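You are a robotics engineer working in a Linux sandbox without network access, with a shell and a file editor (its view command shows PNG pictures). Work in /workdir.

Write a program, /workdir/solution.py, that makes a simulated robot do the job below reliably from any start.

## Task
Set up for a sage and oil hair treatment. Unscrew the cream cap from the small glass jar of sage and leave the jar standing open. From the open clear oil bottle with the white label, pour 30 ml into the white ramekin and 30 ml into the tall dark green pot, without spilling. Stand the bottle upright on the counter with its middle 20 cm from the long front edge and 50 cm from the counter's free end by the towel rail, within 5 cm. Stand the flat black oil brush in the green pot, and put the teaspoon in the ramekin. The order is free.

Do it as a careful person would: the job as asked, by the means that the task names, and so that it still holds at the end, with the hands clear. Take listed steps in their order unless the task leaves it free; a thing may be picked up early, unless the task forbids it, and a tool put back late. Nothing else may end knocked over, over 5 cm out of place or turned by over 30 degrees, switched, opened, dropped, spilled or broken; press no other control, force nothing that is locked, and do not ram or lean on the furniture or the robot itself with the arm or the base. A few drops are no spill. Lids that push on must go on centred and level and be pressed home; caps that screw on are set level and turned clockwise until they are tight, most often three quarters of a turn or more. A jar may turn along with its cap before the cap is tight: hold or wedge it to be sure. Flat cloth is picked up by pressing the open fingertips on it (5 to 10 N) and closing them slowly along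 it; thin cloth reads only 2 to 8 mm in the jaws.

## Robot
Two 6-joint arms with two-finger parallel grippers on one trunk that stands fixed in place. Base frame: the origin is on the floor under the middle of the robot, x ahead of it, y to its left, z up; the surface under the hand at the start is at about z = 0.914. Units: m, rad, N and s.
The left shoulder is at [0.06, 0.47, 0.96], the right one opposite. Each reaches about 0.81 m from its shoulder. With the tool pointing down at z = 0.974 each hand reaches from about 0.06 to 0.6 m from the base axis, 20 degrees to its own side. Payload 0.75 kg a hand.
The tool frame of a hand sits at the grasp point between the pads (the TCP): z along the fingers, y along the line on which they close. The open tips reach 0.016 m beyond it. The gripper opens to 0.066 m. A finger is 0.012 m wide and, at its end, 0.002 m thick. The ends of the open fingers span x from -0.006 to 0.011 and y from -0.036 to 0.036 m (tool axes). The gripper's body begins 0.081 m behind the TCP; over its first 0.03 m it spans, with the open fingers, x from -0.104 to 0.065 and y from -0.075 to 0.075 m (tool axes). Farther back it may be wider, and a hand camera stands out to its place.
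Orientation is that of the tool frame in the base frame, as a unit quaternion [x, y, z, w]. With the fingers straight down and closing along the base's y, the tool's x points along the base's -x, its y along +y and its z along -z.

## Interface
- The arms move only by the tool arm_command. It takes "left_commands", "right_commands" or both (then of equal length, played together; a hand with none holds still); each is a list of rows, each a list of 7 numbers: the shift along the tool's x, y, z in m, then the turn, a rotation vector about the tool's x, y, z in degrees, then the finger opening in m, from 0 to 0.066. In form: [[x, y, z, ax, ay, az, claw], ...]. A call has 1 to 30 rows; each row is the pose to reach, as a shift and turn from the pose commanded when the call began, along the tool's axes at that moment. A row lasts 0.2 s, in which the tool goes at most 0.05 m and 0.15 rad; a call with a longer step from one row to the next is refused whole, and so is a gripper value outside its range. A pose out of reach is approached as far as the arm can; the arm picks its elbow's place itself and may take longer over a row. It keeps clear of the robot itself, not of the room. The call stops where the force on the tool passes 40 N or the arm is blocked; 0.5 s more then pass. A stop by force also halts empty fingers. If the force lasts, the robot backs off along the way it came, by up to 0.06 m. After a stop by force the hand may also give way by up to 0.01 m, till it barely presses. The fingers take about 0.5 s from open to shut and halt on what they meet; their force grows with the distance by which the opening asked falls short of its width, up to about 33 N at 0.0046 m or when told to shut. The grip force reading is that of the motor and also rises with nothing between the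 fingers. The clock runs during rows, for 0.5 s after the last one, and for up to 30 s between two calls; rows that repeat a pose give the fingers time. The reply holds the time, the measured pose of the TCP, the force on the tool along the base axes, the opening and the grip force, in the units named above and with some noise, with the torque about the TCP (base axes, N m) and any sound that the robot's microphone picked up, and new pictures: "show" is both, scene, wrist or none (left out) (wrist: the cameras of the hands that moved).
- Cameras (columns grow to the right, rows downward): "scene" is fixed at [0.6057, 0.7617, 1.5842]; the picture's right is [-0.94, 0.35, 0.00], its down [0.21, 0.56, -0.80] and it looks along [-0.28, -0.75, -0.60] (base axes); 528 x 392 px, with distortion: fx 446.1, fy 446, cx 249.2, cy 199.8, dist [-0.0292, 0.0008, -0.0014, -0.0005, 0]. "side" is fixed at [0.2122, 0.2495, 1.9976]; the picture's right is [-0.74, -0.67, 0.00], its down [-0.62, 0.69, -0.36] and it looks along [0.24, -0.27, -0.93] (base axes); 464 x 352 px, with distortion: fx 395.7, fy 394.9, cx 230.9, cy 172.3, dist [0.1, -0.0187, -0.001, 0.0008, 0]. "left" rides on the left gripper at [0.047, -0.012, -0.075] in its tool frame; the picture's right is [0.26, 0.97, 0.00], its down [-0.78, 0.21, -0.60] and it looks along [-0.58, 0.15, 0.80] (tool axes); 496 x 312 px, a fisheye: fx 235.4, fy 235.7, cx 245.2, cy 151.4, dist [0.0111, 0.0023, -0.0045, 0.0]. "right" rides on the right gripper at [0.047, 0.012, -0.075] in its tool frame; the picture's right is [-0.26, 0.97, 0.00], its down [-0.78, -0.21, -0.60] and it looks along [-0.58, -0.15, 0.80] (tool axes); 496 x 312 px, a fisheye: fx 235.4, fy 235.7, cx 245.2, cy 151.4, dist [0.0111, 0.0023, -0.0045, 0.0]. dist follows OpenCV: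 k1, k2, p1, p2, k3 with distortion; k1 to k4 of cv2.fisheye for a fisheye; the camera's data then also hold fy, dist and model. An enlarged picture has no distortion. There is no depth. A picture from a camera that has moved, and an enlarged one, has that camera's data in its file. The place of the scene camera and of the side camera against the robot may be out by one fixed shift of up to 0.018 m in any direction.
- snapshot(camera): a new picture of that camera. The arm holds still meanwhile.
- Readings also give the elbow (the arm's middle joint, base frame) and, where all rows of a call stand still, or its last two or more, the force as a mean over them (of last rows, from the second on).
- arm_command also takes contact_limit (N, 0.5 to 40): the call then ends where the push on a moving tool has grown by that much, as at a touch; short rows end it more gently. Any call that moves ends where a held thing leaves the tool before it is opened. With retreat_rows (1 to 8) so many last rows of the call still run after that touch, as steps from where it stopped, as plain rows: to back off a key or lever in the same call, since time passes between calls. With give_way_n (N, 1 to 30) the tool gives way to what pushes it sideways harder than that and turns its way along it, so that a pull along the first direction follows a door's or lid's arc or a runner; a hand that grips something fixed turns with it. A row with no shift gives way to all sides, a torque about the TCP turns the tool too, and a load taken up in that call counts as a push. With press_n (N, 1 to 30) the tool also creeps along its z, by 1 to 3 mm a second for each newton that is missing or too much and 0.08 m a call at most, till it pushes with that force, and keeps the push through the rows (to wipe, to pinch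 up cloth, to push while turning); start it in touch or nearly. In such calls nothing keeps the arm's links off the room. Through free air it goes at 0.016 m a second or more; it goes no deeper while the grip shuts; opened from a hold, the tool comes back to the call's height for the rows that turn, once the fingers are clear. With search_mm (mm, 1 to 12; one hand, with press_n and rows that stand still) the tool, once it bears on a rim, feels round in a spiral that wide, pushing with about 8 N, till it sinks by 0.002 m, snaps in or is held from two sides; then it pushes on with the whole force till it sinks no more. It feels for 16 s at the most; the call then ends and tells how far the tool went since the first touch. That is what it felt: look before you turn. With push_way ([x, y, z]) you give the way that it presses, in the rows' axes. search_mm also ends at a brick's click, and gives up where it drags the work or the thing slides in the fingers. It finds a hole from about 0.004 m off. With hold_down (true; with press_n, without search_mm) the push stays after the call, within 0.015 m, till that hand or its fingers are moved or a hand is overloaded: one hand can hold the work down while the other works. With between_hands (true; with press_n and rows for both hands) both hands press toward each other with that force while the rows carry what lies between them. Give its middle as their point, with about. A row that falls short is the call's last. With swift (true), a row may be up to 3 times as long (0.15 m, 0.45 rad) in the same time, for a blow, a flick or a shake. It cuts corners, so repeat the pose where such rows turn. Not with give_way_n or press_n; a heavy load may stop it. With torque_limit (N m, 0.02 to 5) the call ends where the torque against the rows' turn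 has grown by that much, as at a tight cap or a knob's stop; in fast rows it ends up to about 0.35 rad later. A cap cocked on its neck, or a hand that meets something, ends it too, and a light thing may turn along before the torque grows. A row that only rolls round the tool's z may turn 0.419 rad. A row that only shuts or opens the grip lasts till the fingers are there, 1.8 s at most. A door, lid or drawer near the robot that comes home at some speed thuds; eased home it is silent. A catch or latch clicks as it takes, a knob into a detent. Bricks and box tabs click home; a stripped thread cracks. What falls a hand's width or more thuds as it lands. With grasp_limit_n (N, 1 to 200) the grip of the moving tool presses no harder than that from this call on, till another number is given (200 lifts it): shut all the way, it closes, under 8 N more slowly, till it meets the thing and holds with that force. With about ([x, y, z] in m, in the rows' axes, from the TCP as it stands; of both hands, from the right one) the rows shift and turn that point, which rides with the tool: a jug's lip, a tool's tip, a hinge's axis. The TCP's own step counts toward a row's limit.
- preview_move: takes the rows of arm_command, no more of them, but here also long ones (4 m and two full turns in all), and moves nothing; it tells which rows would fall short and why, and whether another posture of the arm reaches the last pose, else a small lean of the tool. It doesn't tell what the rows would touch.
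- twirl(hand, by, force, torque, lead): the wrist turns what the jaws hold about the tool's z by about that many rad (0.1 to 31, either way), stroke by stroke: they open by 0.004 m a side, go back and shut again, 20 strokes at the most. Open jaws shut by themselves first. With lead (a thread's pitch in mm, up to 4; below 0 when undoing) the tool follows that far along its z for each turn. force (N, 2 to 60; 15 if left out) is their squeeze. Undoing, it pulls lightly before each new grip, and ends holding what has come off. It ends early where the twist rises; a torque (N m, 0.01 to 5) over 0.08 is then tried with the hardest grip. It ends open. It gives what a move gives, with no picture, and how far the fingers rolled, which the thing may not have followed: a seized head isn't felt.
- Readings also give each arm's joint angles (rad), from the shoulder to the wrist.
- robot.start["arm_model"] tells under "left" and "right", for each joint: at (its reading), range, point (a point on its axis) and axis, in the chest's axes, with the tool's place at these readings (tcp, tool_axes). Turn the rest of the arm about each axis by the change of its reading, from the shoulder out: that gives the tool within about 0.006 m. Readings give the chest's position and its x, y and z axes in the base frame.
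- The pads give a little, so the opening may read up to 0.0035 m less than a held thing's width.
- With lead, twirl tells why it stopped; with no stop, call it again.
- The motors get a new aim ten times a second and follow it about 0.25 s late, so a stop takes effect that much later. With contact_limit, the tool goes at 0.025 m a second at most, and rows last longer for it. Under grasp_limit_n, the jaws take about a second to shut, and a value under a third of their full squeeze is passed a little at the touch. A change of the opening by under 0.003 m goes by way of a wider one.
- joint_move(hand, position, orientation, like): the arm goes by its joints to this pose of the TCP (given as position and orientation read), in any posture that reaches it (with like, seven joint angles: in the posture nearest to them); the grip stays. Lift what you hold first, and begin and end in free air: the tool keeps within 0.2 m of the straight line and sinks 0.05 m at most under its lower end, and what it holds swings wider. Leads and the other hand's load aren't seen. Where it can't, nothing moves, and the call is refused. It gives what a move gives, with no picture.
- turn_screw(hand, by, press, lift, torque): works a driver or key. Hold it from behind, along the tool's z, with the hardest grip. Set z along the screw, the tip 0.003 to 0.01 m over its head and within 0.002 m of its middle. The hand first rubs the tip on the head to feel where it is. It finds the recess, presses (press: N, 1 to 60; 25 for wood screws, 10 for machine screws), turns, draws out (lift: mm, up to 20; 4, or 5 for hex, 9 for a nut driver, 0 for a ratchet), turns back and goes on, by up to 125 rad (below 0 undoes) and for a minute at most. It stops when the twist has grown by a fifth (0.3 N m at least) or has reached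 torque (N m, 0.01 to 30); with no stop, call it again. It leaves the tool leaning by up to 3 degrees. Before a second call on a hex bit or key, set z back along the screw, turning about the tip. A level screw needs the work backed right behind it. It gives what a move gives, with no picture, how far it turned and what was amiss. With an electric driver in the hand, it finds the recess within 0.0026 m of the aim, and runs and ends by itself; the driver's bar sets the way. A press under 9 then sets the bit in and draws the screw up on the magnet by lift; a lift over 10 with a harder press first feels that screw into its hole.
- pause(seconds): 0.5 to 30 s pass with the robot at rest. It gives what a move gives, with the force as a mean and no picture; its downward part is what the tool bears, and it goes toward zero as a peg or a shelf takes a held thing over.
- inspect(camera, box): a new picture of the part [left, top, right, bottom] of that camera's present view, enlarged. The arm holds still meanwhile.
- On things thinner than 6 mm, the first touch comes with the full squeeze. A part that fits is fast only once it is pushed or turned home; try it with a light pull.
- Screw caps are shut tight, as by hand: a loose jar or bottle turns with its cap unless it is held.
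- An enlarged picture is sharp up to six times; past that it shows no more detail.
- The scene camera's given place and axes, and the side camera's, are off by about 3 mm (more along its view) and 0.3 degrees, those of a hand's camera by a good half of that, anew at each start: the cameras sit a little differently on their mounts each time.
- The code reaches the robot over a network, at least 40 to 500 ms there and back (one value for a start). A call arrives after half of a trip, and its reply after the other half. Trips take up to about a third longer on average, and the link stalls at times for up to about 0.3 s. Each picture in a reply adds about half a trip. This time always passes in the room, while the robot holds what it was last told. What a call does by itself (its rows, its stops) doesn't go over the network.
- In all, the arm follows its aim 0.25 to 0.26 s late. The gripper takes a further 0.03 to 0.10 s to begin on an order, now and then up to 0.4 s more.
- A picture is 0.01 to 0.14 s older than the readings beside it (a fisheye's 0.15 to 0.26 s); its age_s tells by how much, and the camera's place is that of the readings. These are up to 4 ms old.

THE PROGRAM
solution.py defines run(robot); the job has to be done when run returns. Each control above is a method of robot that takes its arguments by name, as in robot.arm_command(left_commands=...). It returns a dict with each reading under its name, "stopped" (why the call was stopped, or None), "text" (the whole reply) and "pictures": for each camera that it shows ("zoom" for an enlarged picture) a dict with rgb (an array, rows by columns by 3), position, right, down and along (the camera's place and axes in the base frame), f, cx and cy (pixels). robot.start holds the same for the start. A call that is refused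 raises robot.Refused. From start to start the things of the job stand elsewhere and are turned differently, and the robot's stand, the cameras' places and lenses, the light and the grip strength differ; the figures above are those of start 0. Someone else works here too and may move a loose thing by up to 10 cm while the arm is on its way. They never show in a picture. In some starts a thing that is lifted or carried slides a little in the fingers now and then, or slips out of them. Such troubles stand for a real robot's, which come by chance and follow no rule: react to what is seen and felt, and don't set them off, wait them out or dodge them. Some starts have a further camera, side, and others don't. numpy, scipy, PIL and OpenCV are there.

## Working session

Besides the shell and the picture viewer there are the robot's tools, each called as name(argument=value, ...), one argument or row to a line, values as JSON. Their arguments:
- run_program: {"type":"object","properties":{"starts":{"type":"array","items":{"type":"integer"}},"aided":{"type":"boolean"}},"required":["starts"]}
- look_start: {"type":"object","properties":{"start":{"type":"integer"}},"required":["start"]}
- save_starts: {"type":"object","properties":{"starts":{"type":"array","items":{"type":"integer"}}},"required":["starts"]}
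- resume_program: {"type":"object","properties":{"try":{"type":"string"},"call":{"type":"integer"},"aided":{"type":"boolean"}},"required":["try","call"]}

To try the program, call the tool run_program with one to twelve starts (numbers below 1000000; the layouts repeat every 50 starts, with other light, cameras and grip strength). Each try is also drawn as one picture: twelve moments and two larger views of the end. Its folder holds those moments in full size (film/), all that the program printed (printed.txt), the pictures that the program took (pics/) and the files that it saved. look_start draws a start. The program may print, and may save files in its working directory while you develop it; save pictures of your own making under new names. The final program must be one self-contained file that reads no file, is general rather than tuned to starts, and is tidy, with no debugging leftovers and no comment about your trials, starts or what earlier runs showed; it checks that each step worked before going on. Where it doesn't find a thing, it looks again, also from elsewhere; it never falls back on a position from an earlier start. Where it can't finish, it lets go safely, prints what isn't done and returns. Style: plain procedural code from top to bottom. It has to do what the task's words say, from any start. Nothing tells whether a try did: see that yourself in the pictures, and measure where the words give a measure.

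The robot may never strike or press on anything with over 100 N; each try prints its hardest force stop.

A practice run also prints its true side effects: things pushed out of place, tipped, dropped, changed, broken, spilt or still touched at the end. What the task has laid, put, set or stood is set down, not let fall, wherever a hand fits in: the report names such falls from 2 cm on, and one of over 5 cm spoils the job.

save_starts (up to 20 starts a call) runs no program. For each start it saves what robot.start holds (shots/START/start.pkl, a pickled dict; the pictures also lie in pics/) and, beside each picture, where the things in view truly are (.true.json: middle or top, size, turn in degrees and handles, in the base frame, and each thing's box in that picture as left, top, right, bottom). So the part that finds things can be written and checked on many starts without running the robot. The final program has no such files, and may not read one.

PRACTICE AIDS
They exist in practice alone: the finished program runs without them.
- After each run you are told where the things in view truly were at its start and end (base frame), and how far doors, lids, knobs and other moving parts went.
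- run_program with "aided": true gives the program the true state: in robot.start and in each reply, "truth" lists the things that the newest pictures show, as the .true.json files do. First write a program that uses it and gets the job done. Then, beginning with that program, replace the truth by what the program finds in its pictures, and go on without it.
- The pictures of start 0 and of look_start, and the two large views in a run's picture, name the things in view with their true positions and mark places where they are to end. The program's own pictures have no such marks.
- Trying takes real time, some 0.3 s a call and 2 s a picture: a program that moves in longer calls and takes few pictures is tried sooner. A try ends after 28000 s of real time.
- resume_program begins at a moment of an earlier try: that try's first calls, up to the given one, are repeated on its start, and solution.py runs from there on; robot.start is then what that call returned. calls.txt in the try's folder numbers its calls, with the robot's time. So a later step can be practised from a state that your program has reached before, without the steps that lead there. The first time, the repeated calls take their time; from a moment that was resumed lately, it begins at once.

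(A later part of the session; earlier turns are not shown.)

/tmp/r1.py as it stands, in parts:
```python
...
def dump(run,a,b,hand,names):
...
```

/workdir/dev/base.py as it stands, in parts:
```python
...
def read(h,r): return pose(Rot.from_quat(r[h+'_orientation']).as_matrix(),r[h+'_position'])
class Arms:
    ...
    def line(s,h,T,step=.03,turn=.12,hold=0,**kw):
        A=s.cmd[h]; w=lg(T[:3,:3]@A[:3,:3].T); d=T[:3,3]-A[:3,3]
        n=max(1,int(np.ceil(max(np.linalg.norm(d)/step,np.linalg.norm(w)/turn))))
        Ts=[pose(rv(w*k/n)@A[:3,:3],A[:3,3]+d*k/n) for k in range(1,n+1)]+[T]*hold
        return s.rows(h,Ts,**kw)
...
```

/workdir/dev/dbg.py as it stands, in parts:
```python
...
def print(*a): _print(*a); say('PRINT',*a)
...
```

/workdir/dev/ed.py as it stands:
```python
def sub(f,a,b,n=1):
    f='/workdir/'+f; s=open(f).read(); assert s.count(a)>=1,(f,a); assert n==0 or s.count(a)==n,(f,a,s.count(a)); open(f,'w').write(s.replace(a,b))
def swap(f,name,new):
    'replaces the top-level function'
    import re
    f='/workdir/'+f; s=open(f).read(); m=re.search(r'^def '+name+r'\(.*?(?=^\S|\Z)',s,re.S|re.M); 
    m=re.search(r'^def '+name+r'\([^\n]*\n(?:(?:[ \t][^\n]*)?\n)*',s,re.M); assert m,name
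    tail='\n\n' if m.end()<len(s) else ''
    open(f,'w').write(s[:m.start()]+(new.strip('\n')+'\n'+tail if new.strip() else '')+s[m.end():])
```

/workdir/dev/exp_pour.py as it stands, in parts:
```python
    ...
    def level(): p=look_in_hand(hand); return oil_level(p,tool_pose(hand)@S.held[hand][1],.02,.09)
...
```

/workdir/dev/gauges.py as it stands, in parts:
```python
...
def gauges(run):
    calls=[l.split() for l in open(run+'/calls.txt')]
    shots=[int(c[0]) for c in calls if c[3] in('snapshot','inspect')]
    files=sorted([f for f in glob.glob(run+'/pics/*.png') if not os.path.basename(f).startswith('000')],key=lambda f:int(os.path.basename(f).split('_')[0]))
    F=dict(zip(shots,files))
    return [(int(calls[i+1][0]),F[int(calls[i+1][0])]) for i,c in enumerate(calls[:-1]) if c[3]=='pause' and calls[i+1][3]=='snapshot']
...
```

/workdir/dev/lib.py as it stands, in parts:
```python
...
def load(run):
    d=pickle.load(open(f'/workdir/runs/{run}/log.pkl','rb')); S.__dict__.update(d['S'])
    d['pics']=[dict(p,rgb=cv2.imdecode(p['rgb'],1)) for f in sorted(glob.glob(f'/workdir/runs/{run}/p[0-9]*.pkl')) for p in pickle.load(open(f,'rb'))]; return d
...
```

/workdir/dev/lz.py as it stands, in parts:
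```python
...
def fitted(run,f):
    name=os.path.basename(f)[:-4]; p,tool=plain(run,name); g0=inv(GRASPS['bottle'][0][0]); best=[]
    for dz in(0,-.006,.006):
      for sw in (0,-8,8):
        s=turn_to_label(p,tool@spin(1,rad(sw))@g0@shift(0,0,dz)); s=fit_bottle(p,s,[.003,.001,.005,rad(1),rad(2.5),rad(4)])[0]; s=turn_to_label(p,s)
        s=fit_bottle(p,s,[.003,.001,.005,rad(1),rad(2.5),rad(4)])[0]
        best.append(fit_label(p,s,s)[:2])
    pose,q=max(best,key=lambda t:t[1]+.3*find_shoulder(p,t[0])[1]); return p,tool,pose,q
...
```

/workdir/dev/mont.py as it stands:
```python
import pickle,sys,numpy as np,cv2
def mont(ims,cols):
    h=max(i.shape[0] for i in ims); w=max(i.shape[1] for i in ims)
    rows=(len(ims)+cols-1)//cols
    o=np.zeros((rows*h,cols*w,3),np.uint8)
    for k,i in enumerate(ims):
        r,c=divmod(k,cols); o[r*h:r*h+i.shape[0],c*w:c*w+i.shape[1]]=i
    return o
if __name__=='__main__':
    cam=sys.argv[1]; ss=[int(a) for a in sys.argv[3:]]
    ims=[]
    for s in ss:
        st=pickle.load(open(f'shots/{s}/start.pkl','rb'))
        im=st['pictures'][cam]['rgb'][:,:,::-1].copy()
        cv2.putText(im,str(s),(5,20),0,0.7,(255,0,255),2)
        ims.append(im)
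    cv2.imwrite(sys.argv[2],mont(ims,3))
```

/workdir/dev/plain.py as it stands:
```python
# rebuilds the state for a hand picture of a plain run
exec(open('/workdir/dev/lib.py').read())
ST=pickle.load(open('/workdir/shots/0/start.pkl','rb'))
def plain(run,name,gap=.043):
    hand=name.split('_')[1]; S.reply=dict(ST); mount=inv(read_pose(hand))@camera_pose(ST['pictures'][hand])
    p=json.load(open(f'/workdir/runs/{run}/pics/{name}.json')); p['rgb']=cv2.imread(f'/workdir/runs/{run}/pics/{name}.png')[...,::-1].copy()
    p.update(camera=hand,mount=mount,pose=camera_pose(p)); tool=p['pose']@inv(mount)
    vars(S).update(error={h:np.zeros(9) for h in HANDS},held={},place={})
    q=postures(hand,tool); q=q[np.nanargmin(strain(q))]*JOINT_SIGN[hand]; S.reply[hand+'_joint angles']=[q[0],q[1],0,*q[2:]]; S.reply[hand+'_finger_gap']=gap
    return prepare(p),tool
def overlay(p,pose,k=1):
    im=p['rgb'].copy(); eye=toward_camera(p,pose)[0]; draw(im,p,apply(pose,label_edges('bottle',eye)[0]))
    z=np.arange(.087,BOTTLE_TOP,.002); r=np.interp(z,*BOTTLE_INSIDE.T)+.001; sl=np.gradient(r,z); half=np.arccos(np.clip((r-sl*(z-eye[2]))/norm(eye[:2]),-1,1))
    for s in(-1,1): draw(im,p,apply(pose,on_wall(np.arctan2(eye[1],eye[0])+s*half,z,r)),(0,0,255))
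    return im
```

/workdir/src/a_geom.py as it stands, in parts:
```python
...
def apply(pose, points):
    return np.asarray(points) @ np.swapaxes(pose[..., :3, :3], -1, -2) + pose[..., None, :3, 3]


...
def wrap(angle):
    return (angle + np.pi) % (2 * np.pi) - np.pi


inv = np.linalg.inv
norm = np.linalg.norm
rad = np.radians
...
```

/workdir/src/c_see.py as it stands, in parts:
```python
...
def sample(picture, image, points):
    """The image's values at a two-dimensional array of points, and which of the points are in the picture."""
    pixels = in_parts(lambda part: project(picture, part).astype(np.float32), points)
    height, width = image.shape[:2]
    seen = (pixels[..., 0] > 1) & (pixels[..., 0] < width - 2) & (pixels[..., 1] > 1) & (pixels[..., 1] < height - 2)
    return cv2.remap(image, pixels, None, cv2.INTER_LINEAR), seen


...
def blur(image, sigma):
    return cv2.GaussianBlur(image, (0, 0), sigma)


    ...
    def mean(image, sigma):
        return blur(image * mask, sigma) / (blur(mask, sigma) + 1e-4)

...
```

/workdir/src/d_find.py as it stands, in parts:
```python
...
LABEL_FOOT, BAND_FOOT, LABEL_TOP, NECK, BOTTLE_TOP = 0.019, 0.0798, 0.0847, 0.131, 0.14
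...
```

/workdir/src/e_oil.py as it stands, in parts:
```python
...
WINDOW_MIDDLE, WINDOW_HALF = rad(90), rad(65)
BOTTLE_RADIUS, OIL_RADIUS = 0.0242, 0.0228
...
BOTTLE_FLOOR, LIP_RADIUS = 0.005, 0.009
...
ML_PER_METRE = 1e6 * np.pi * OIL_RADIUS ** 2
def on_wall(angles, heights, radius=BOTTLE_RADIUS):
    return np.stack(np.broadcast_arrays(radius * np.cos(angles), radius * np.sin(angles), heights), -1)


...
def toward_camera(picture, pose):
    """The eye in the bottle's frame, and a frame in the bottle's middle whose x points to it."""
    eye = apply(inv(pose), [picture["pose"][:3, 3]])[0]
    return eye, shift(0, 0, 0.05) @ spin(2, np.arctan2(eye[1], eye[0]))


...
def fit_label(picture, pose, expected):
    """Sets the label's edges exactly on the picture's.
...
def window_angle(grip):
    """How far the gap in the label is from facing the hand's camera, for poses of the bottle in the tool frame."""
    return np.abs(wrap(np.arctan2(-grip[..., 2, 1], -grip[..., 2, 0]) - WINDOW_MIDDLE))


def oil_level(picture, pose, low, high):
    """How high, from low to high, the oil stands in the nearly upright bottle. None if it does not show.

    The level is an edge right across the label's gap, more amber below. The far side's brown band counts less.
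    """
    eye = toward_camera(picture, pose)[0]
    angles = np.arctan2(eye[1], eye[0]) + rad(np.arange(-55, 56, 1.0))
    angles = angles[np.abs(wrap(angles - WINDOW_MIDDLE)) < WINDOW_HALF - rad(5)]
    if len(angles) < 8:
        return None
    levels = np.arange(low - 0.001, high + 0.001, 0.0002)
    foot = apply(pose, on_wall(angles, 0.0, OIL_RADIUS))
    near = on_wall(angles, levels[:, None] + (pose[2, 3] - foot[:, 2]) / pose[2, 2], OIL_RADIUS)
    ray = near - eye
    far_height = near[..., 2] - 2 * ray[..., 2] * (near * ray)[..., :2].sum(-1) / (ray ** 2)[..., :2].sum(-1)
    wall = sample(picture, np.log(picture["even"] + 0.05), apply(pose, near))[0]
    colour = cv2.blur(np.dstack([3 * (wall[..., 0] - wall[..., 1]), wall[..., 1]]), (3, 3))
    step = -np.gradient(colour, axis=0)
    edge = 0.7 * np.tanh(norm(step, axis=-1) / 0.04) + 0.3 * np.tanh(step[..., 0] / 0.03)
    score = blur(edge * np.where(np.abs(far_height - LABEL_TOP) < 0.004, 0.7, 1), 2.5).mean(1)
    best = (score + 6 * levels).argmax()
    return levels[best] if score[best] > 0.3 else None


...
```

View /workdir/v/a.png

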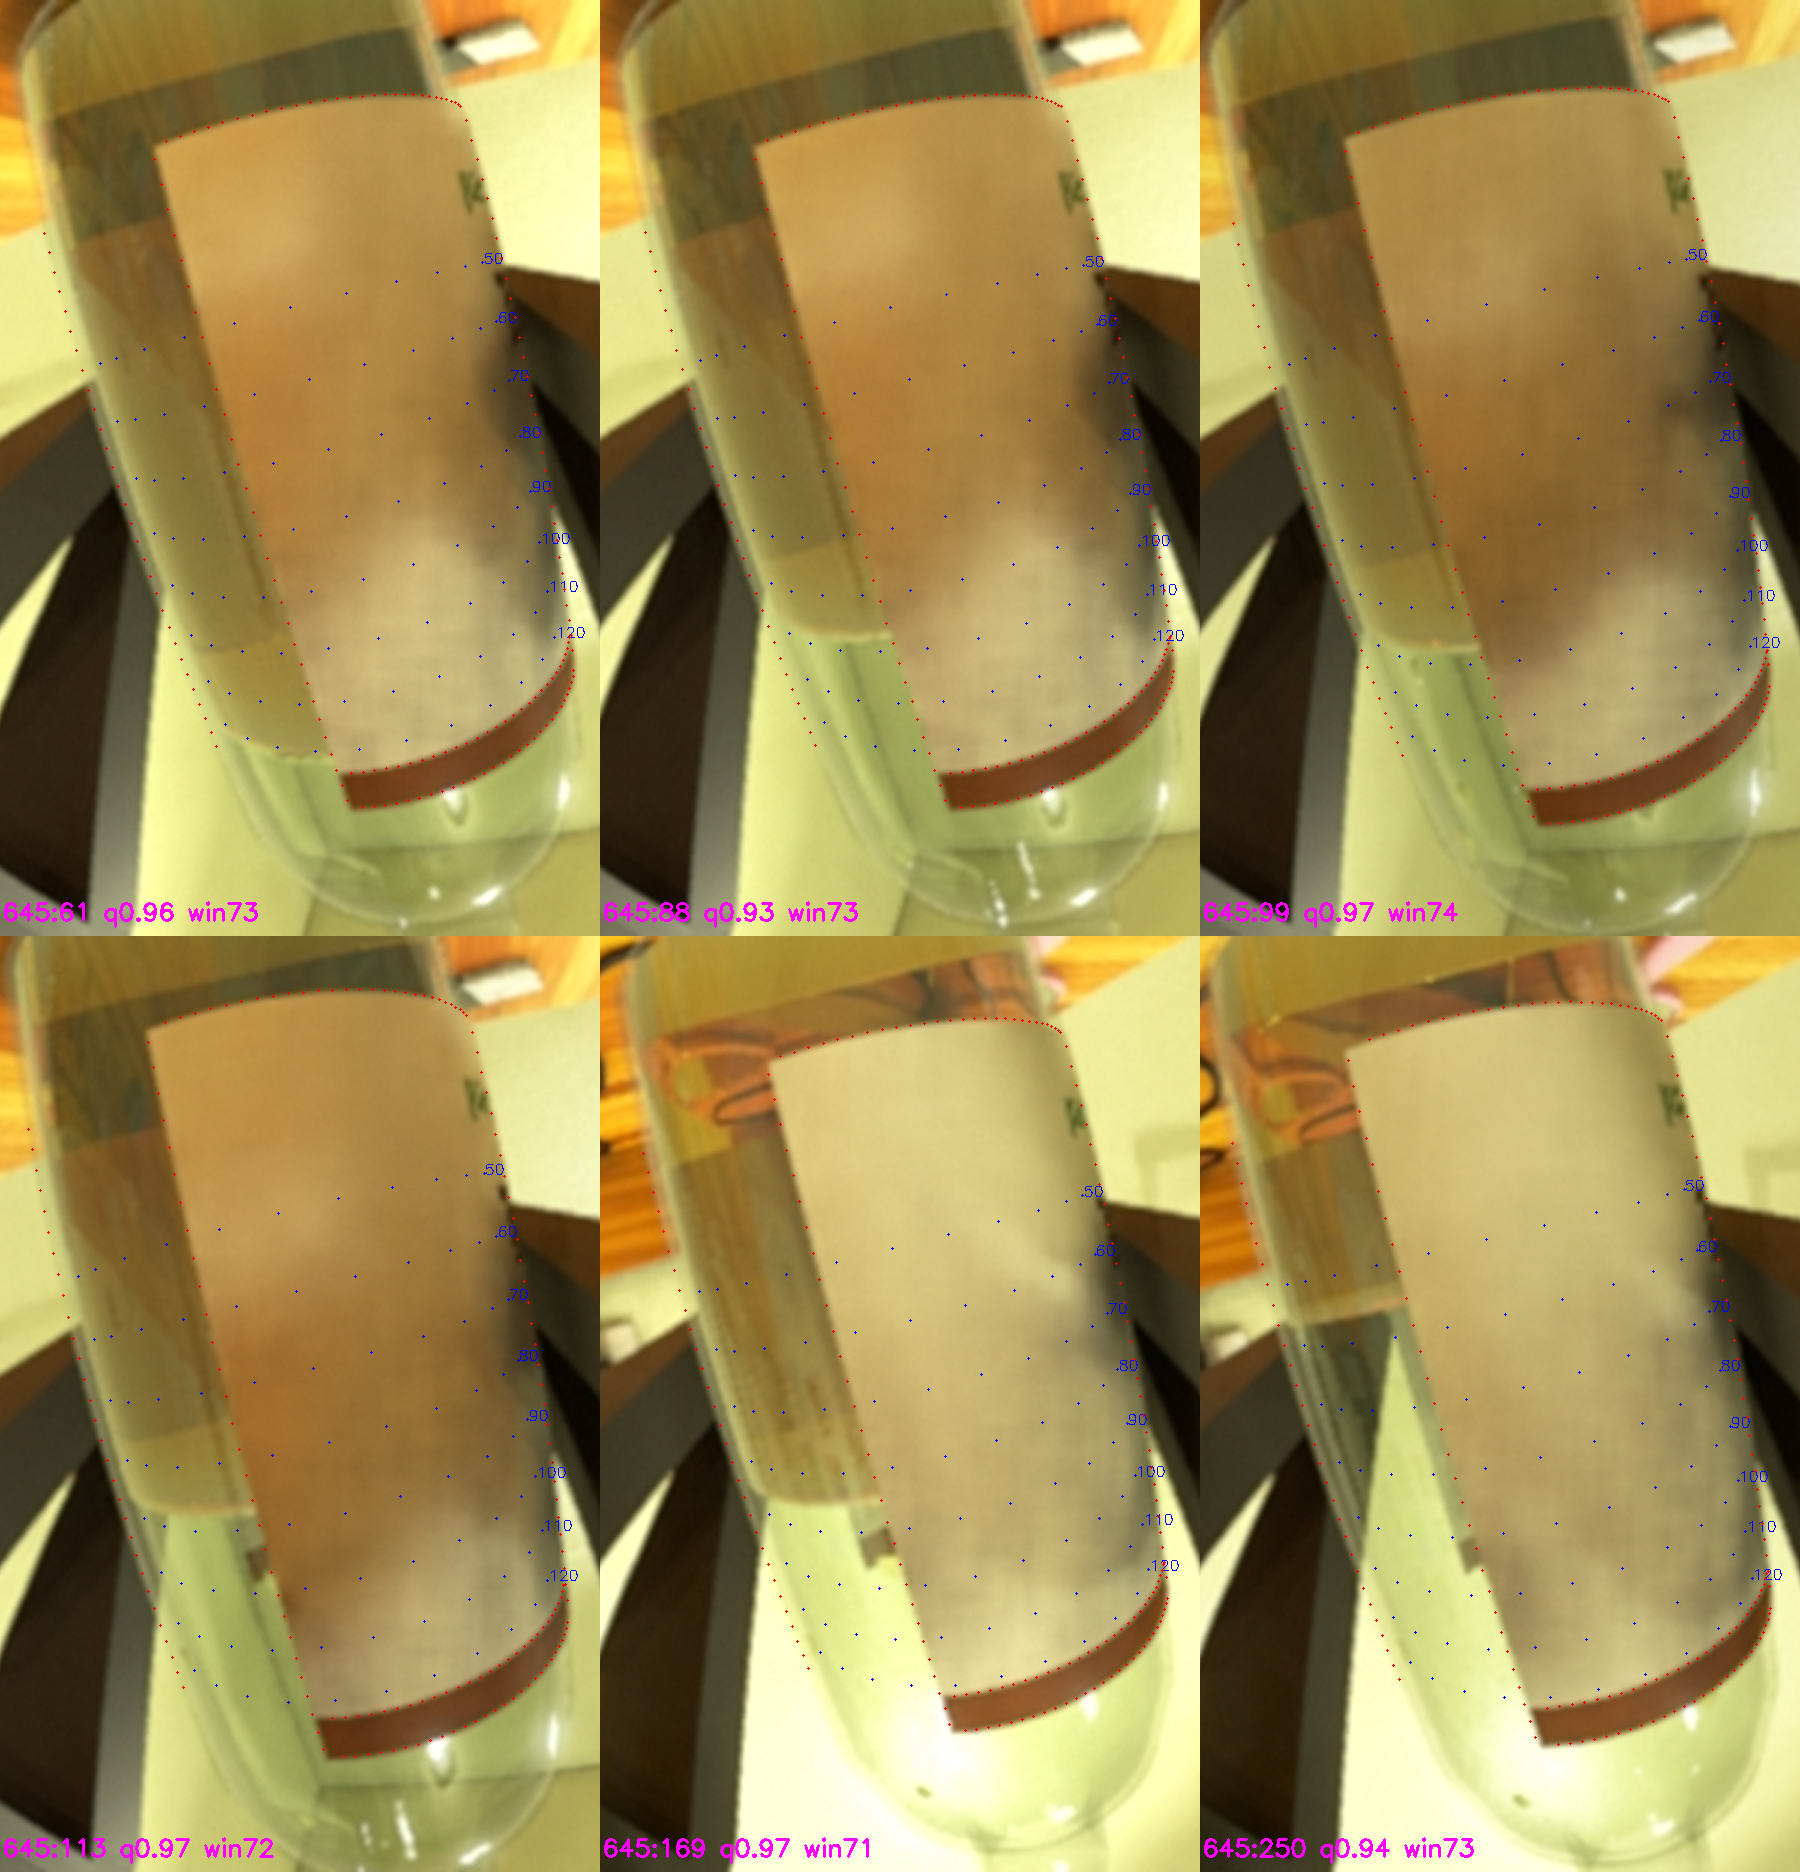

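```bash
cd /workdir && cat > dev/mklev2.py <<'E'
exec(open('/workdir/dev/lz.py').read().split("if __name__")[0])
out=[]
runs=sorted(glob.glob('/workdir/runs/033*')+glob.glob('/workdir/runs/036*')+glob.glob('/workdir/runs/030*'))[int(sys.argv[1])::2]
for run in runs:
    run=os.path.basename(run); grip=None
    if os.path.exists(f'/workdir/runs/{run}/log.pkl'): continue
    for n,f in gauges('/workdir/runs/'+run):
        try:
            name=os.path.basename(f)[:-4]; p,tool=plain(run,name); q=0
            if grip is not None:
                pose,q,_=fit_label(p,tool@grip,tool@grip)
            if q<.9: p,tool,pose,q=fitted(run,f)
            grip=inv(tool)@pose
            out.append(dict(run=run,i=n,q=q,pose=pose,win=np.degrees(window_angle(grip)),file=f,p={k:(v.astype(np.float16) if k=='even' else v) for k,v in p.items() if k in('even','pose','f','fy','cx','cy','dist','model')}))
        except Exception as e: print(run,n,e)
pickle.dump(out,open(f'/workdir/dev/lev2_{sys.argv[1]}.pkl','wb')); print(len(out))
E
export OMP_NUM_THREADS=1 OPENBLAS_NUM_THREADS=1; (timeout 280 python3 dev/mklev2.py 0 &  timeout 280 python3 dev/mklev2.py 1; wait)
```

```text
177
179
```

```bash
cd /workdir && cat > dev/lv20.py <<'E'
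exec(open('/workdir/dev/lib.py').read())
from scipy.signal import find_peaks
G=sorted(pickle.load(open('/workdir/dev/lev2_0.pkl','rb'))+pickle.load(open('/workdir/dev/lev2_1.pkl','rb')),key=lambda g:(g['run'],g['i']))
def curve(picture,pose,low,high):
    eye = toward_camera(picture, pose)[0]
    angles = np.arctan2(eye[1], eye[0]) + rad(np.arange(-55, 56, 1.0))
    angles = angles[np.abs(wrap(angles - WINDOW_MIDDLE)) < WINDOW_HALF - rad(5)]
    if len(angles) < 8: return None
    levels = np.arange(low - 0.001, high + 0.001, 0.0002)
    foot = apply(pose, on_wall(angles, 0.0, OIL_RADIUS))
    near = on_wall(angles, levels[:, None] + (pose[2, 3] - foot[:, 2]) / pose[2, 2], OIL_RADIUS)
    ray = near - eye
    far_height = near[..., 2] - 2 * ray[..., 2] * (near * ray)[..., :2].sum(-1) / (ray ** 2)[..., :2].sum(-1)
    wall = sample(picture, np.log(picture["even"] + 0.05), apply(pose, near))[0]
    colour = cv2.blur(np.dstack([3 * (wall[..., 0] - wall[..., 1]), wall[..., 1]]), (3, 3))
    step = -np.gradient(colour, axis=0)
    edge = 0.7 * np.tanh(norm(step, axis=-1) / 0.04) + 0.3 * np.tanh(step[..., 0] / 0.03)
    score = blur(edge * np.where(np.abs(far_height - LABEL_TOP) < 0.004, 0.7, 1), 2.5).mean(1)
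    return levels,score,colour.mean(1),step.mean(1)
ml=lambda z:(z-BOTTLE_FLOOR)*ML_PER_METRE
zz=lambda m:BOTTLE_FLOOR+m/ML_PER_METRE
for g in G: g['p']['even']=g['p']['even'].astype(np.float32)
if __name__=='__main__':
  last={}
  for g in G:
    L=last.get(g['run']); lo,hi=(100,140) if L is None else (L-24,L+6)
    c=curve(g['p'],g['pose'],zz(lo),zz(hi))
    if c is None: continue
    lv,s,col,st=c; t=s+6*lv; b=t.argmax(); last[g['run']]=ml(lv[b]); g['ml']=ml(lv[b])
    pk=[k for k in find_peaks(t)[0] if k!=b and t[k]>t[b]-.2 and abs(lv[k]-lv[b])>.001]
    if pk: print(g['run'][-3:],g['i'],f"q{g['q']:.2f} w{g['win']:.0f} {ml(lv[b]):.1f} s{s[b]:.2f} am{st[b,0]:+.3f} gr{st[b,1]:+.3f} |",' '.join(f'{ml(lv[k]):.1f} s{s[k]:.2f} am{st[k,0]:+.3f} gr{st[k,1]:+.3f}' for k in pk))
  R={}
  for g in G: R.setdefault(g['run'][-3:],[]).append(round(g.get('ml',0),1))
  for r in R: print(r,*R[r])
E
python3 dev/lv20.py
```

```text
604 114 q0.98 w63 108.7 s0.18 am+0.007 gr-0.005 | 83.5 s0.18 am+0.004 gr-0.006 87.4 s0.15 am-0.000 gr-0.001 91.7 s0.16 am+0.001 gr-0.003 94.3 s0.17 am+0.005 gr-0.004 99.8 s0.21 am+0.006 gr+0.000 103.4 s0.17 am-0.004 gr+0.001
609 187 q0.94 w71 61.7 s0.64 am+0.038 gr-0.007 | 56.8 s0.48 am+0.016 gr-0.014
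611 113 q0.84 w9 111.9 s0.36 am+0.016 gr-0.005 | 125.3 s0.13 am+0.002 gr-0.005
616 135 q0.98 w72 98.6 s0.67 am+0.052 gr+0.048 | 94.0 s0.50 am+0.023 gr-0.013
616 165 q0.98 w72 86.5 s0.77 am+0.046 gr+0.087 | 82.9 s0.62 am+0.033 gr-0.023
616 175 q0.97 w72 88.0 s0.76 am+0.040 gr+0.091 | 84.0 s0.61 am+0.028 gr-0.026
616 205 q0.97 w72 73.3 s0.92 am+0.169 gr-0.055 | 63.5 s0.92 am+0.085 gr-0.085
616 222 q0.96 w72 73.1 s0.92 am+0.165 gr-0.054 | 53.2 s0.89 am+0.088 gr-0.083
616 357 q0.93 w68 76.7 s0.14 am+0.004 gr-0.002 | 52.6 s0.17 am+0.004 gr-0.005 59.4 s0.11 am+0.003 gr-0.002 65.3 s0.10 am+0.001 gr-0.001 69.2 s0.08 am-0.001 gr+0.000
616 494 q0.81 w10 87.2 s0.14 am+0.002 gr+0.001 | 58.5 s0.06 am-0.000 gr+0.001 71.9 s0.18 am-0.001 gr+0.011 82.6 s0.12 am+0.001 gr+0.002
616 926 q0.96 w11 93.3 s0.14 am+0.002 gr-0.001 | 69.7 s0.15 am+0.006 gr-0.003 76.0 s0.16 am+0.004 gr+0.002 81.5 s0.17 am+0.004 gr-0.003 85.4 s0.13 am+0.002 gr-0.001 90.0 s0.15 am+0.003 gr-0.002
616 987 q0.96 w59 91.5 s0.32 am+0.037 gr-0.043 | 87.2 s0.19 am-0.030 gr+0.023 98.3 s0.16 am+0.005 gr-0.004
619 183 q0.97 w11 70.0 s0.42 am+0.028 gr+0.011 | 64.1 s0.31 am+0.009 gr-0.007
619 198 q0.96 w64 57.8 s0.69 am+0.049 gr+0.043 | 53.5 s0.56 am+0.023 gr-0.026
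620 142 q0.93 w37 65.9 s0.57 am+0.033 gr-0.004 | 85.2 s0.31 am-0.026 gr+0.019 90.4 s0.33 am+0.023 gr-0.039
620 155 q0.92 w37 59.5 s0.54 am+0.029 gr+0.006 | 53.3 s0.36 am+0.010 gr-0.012
620 167 q0.94 w36 56.4 s0.48 am+0.026 gr+0.003 | 37.2 s0.40 am+0.022 gr+0.003 50.2 s0.42 am+0.004 gr-0.016
620 180 q0.97 w10 59.9 s0.49 am+0.026 gr+0.003 | 34.1 s0.49 am+0.041 gr-0.009 40.6 s0.37 am+0.020 gr+0.004 55.3 s0.38 am+0.008 gr-0.014
620 195 q0.97 w10 56.8 s0.50 am+0.026 gr+0.004 | 40.8 s0.39 am+0.022 gr+0.005 52.9 s0.41 am+0.013 gr-0.010
623 201 q0.94 w67 67.4 s0.66 am+0.053 gr+0.056 | 63.8 s0.59 am+0.026 gr-0.029
627 249 q0.97 w9 70.4 s0.40 am+0.030 gr+0.033 | 66.8 s0.29 am+0.009 gr-0.007 78.9 s0.17 am-0.001 gr+0.009
628 200 q0.99 w80 60.9 s0.77 am+0.047 gr+0.105 | 56.0 s0.59 am+0.026 gr-0.017
630 116 q0.94 w31 84.7 s0.50 am+0.014 gr+0.007 | 87.3 s0.46 am+0.030 gr-0.039
630 180 q0.95 w59 56.4 s0.72 am+0.071 gr+0.011 | 51.5 s0.55 am+0.019 gr-0.017
636 320 q0.96 w74 59.9 s0.71 am+0.042 gr-0.041 | 63.2 s0.61 am+0.017 gr+0.098
637 144 q0.96 w50 66.7 s0.59 am+0.027 gr+0.031 | 60.5 s0.44 am+0.014 gr-0.012 63.1 s0.43 am+0.016 gr-0.008
637 158 q0.95 w50 62.0 s0.60 am+0.034 gr+0.035 | 58.1 s0.57 am+0.024 gr-0.012
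637 171 q0.96 w50 55.3 s0.65 am+0.027 gr-0.017 | 59.2 s0.56 am+0.027 gr+0.033
638 125 q0.92 w9 98.9 s0.53 am+0.041 gr-0.016 | 103.8 s0.33 am+0.012 gr-0.023
638 135 q0.94 w9 99.4 s0.50 am+0.027 gr+0.006 | 103.6 s0.37 am+0.021 gr-0.032
638 165 q0.93 w9 65.4 s0.67 am+0.060 gr+0.005 | 59.9 s0.51 am+0.022 gr-0.003
638 181 q0.93 w10 59.7 s0.64 am+0.057 gr+0.026 | 48.0 s0.49 am+0.026 gr+0.021 55.5 s0.46 am+0.016 gr-0.016
638 197 q0.92 w10 56.3 s0.66 am+0.059 gr+0.011 | 53.0 s0.49 am+0.015 gr-0.030
638 214 q0.91 w10 35.9 s0.67 am+0.061 gr-0.020 | 43.4 s0.48 am+0.027 gr+0.011 53.9 s0.47 am+0.023 gr+0.018
638 307 q0.98 w61 31.2 s0.31 am-0.033 gr+0.066 | 34.1 s0.17 am+0.005 gr+0.001 38.0 s0.20 am+0.007 gr+0.004
638 324 q0.96 w61 30.7 s0.30 am-0.043 gr+0.069 | 37.2 s0.22 am+0.007 gr+0.002
640 115 q0.97 w78 90.6 s0.57 am+0.012 gr+0.024 | 95.8 s0.37 am+0.010 gr-0.022
640 127 q0.96 w78 71.8 s0.56 am+0.029 gr-0.014 | 89.1 s0.34 am-0.000 gr+0.036 96.0 s0.34 am+0.010 gr-0.022
644 167 q0.96 w47 73.6 s0.71 am+0.070 gr+0.009 | 68.4 s0.54 am+0.023 gr-0.011
644 182 q0.95 w47 67.6 s0.70 am+0.070 gr+0.009 | 63.6 s0.57 am+0.022 gr-0.030
644 200 q0.97 w47 62.8 s0.61 am+0.051 gr+0.014 | 60.2 s0.58 am+0.023 gr-0.036
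645 250 q0.95 w72 57.0 s0.70 am+0.038 gr+0.068 | 53.4 s0.58 am+0.028 gr-0.032
604 105.6 108.7 103.9 95.3 92.5 89.7 88.6 70.5 63.1 60.7 58.6
607 119.6 99.5 87.6 88.4 72.9 64.9 60.5 60.0
608 119.9 101.8 95.8 92.0 92.8 73.4 67.4 64.3 63.5
609 120.9 101.5 94.5 90.1 91.5 74.1 65.7 61.7
611 119.6 111.9 92.5 91.0 92.2 89.4 89.3 71.5 63.8 59.4
616 123.2 107.4 103.0 98.6 94.5 86.5 88.0 71.1 73.3 73.1 76.2 74.8 75.3 76.7 80.8 82.0 82.1 87.2 93.3 91.5
617 120.6 103.1 95.4 91.7 90.6 74.1 65.7 61.3
618 120.6 104.7 97.1 93.7 90.9 90.1 69.3 60.7
619 120.3 100.2 92.8 90.4 90.6 75.7 70.0 57.8
620 119.6 100.2 92.8 85.5 85.0 65.9 59.5 56.4 59.9 56.8
621 118.9 101.2 91.2 91.0 74.2 65.9 63.5 61.3
622 120.9 100.8 94.5 91.7 92.5 74.1 66.7 66.2 62.2
623 121.6 104.7 99.7 94.6 95.5 91.1 92.2 73.4 67.4 64.3 58.3 53.9
624 119.6 99.2 91.5 89.7 90.2 75.4 67.4 62.3 60.2
625 120.3 120.1 101.0 91.4 91.2 74.7 82.1 67.5 63.8 64.6 61.9
626 120.3 101.8 94.5 90.1 89.2 73.1 65.1 61.7 59.9
627 119.6 102.1 94.1 91.4 91.5 91.7 91.5 89.4 88.6 88.8 89.0 72.8 70.4 64.7 59.3 59.4 59.0
628 117.0 97.2 90.5 88.1 90.9 74.1 66.7 64.3 60.9
629 120.3 105.1 95.8 89.7 89.9 75.4 65.4 62.3 60.2
630 116.3 100.5 91.5 88.1 84.7 86.2 66.1 56.4
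631 122.9 102.5 96.4 91.4 91.2 74.1 66.7 62.7 62.5
633 119.9 101.8 93.8 90.7 90.6 72.1 65.1 61.0
634 119.6 100.5 93.2 90.7 90.6 74.7 67.4 63.0
635 120.3 99.8 94.8 91.7 90.6 73.4 66.4 63.3 60.9
636 119.6 103.4 96.1 91.7 92.2 91.4 91.2 89.4 89.3 76.1 67.4 62.7 59.9 62.7 61.9 61.7 61.6 58.8
637 120.6 101.5 95.8 89.7 89.6 73.7 66.7 62.0 55.3
638 126.5 108.0 103.6 101.2 101.0 98.9 99.4 73.8 65.4 59.7 56.3 35.9 31.2 30.7
639 120.3 101.5 94.1 91.0 91.9 79.0 79.1 70.5 64.5 62.7
640 119.6 99.8 93.5 90.1 90.6 71.8 65.1 61.3 59.6
641 118.6 102.5 94.1 94.0 88.9 88.8 88.3 73.1 64.5 60.7 57.9
642 120.3 101.2 94.8 91.7 89.2 88.1 71.6 64.3 60.5 58.7
643 121.9 102.5 94.8 92.3 87.9 68.5 61.8 59.7 57.3
644 117.6 99.2 99.7 92.0 89.6 89.4 92.5 81.9 73.6 67.6 62.8
645 121.2 106.0 97.4 97.6 87.6 85.2 72.0 72.1 64.1 60.1 57.0
646 119.6 101.5 92.8 89.4 88.6 74.7 66.7 62.3 60.2
```

```bash
cd /workdir && python3 - <<'E'
exec(open('/workdir/dev/ed.py').read())
sub('src/e_oil.py','''    best = (score + 6 * levels).argmax()
    return''','''    best, brighter = (score + 6 * levels).argmax(), step[..., 1].mean(1)
    rise = levels - levels[best]
    strip_top = (rise > 0.001) & (rise < 0.0045) & (score > score[best] - 0.15) & (brighter > 0.02)
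    if brighter[best] < 0 and strip_top.any():
        best = (score * strip_top).argmax()
    return''')
sub('src/e_oil.py','''    The level is an edge right across the label's gap, more amber below. The far side's brown band counts less.
''','''    The level is an edge right across the label's gap, more amber below. The far side's brown band counts less.
    From below, the surface shows as a bright strip, whose top is the level.
''')
E
cat > dev/lv21.py <<'E'
exec(open('/workdir/dev/lv20.py').read().split("if __name__")[0])
new=oil_level
src=open('/workdir/dev/src_bak15/e_oil.py').read(); exec('def oil_level'+src.split('def oil_level')[1].split('\n\n\ndef ')[0]); old=oil_level
H=pickle.load(open('/workdir/dev/lev.pkl','rb'))
n=0
for g in H:
    g['p']['even']=g['p']['even'].astype(np.float32)
    lo,hi=g['low'],g['high']
    if lo>1: lo,hi=zz(lo),zz(hi)
    a,b=old(g['p'],g['pose'],lo,hi),new(g['p'],g['pose'],lo,hi); n+=1
    if a!=b: print(g['run'],g['i'],round(ml(a),1),round(ml(b),1),[round(ml(h['old']),1) for h in H if h['run']==g['run'] and h['old']])
print(n); last={}
for g in G:
    L=last.get(g['run']); lo,hi=(100,140) if L is None else (L-24,L+6)
    a,b=old(g['p'],g['pose'],zz(lo),zz(hi)),new(g['p'],g['pose'],zz(lo),zz(hi))
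    if b: last[g['run']]=ml(b)
    if a!=b: print(g['run'],g['i'],round(ml(a),1),round(ml(b),1))
E
python3 dev/lv21.py
```

```text
012_start39 47 88.8 90.8 [119.9, 97.8, 93.9, 89.0, 88.2, 72.8, 64.8, 59.0]
017_start253 78 50.6 52.9 [118.2, 101.3, 94.1, 93.1, 92.9, 92.6, 91.6, 80.2, 80.0, 80.3, 51.0]
288
036_start636 320 59.9 63.2
036_start637 171 55.3 59.2
```

```bash
cd /workdir && cat > dev/lv22.py <<'E'
exec(open('/workdir/dev/lv20.py').read().split("if __name__")[0])
from mont import mont
H=pickle.load(open('/workdir/dev/lev.pkl','rb')); ims=[]
for g in H+G:
    if (g['run'],g['i']) not in(('012_start39',47),('017_start253',78),('036_start636',320),('036_start637',171)): continue
    g['p']['even']=g['p']['even'].astype(np.float32); p,pose=g['p'],g['pose']
    lo,hi={47:(80,100),78:(42,62),320:(52,72),171:(48,68)}[g['i']]
    lv,s,col,st=curve(p,pose,zz(lo),zz(hi))
    print(g['run'],[f'{ml(lv[k]):.1f} s{s[k]:.2f} am{st[k,0]:+.3f} gr{st[k,1]:+.3f}' for k in find_peaks(s)[0] if s[k]>.3])
    eye=toward_camera(p,pose)[0]; an=np.arctan2(eye[1],eye[0])+rad(np.arange(-60,60,.4)); foot=apply(pose,on_wall(an,0.,OIL_RADIUS)); M=np.arange(hi+10,lo-10,-.1)
    im=sample(p,p['even'],apply(pose,on_wall(an,zz(M)[:,None]+(pose[2,3]-foot[:,2])/pose[2,2],OIL_RADIUS)))[0]
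    im=np.ascontiguousarray((np.clip(im/im.max(),0,1)*255).astype(np.uint8)[...,::-1])
    for m in range(lo-8,hi+10,2): y=int((hi+10-m)*10); cv2.line(im,(0,y),(8,y),(0,0,255)); cv2.putText(im,str(m),(10,y+4),0,.35,(0,0,255))
    ims.append(im)
cv2.imwrite('/workdir/v/a.png',mont(ims,4))
E
cd dev && python3 lv22.py
```

```text
012_start39 ['88.8 s0.52 am+0.035 gr-0.032']
017_start253 ['50.5 s0.74 am+0.039 gr-0.037', '52.5 s0.68 am+0.031 gr+0.012']
036_start636 ['60.2 s0.71 am+0.040 gr-0.035', '63.1 s0.61 am+0.015 gr+0.107']
036_start637 ['55.2 s0.65 am+0.027 gr-0.018', '59.4 s0.56 am+0.030 gr+0.032']
```

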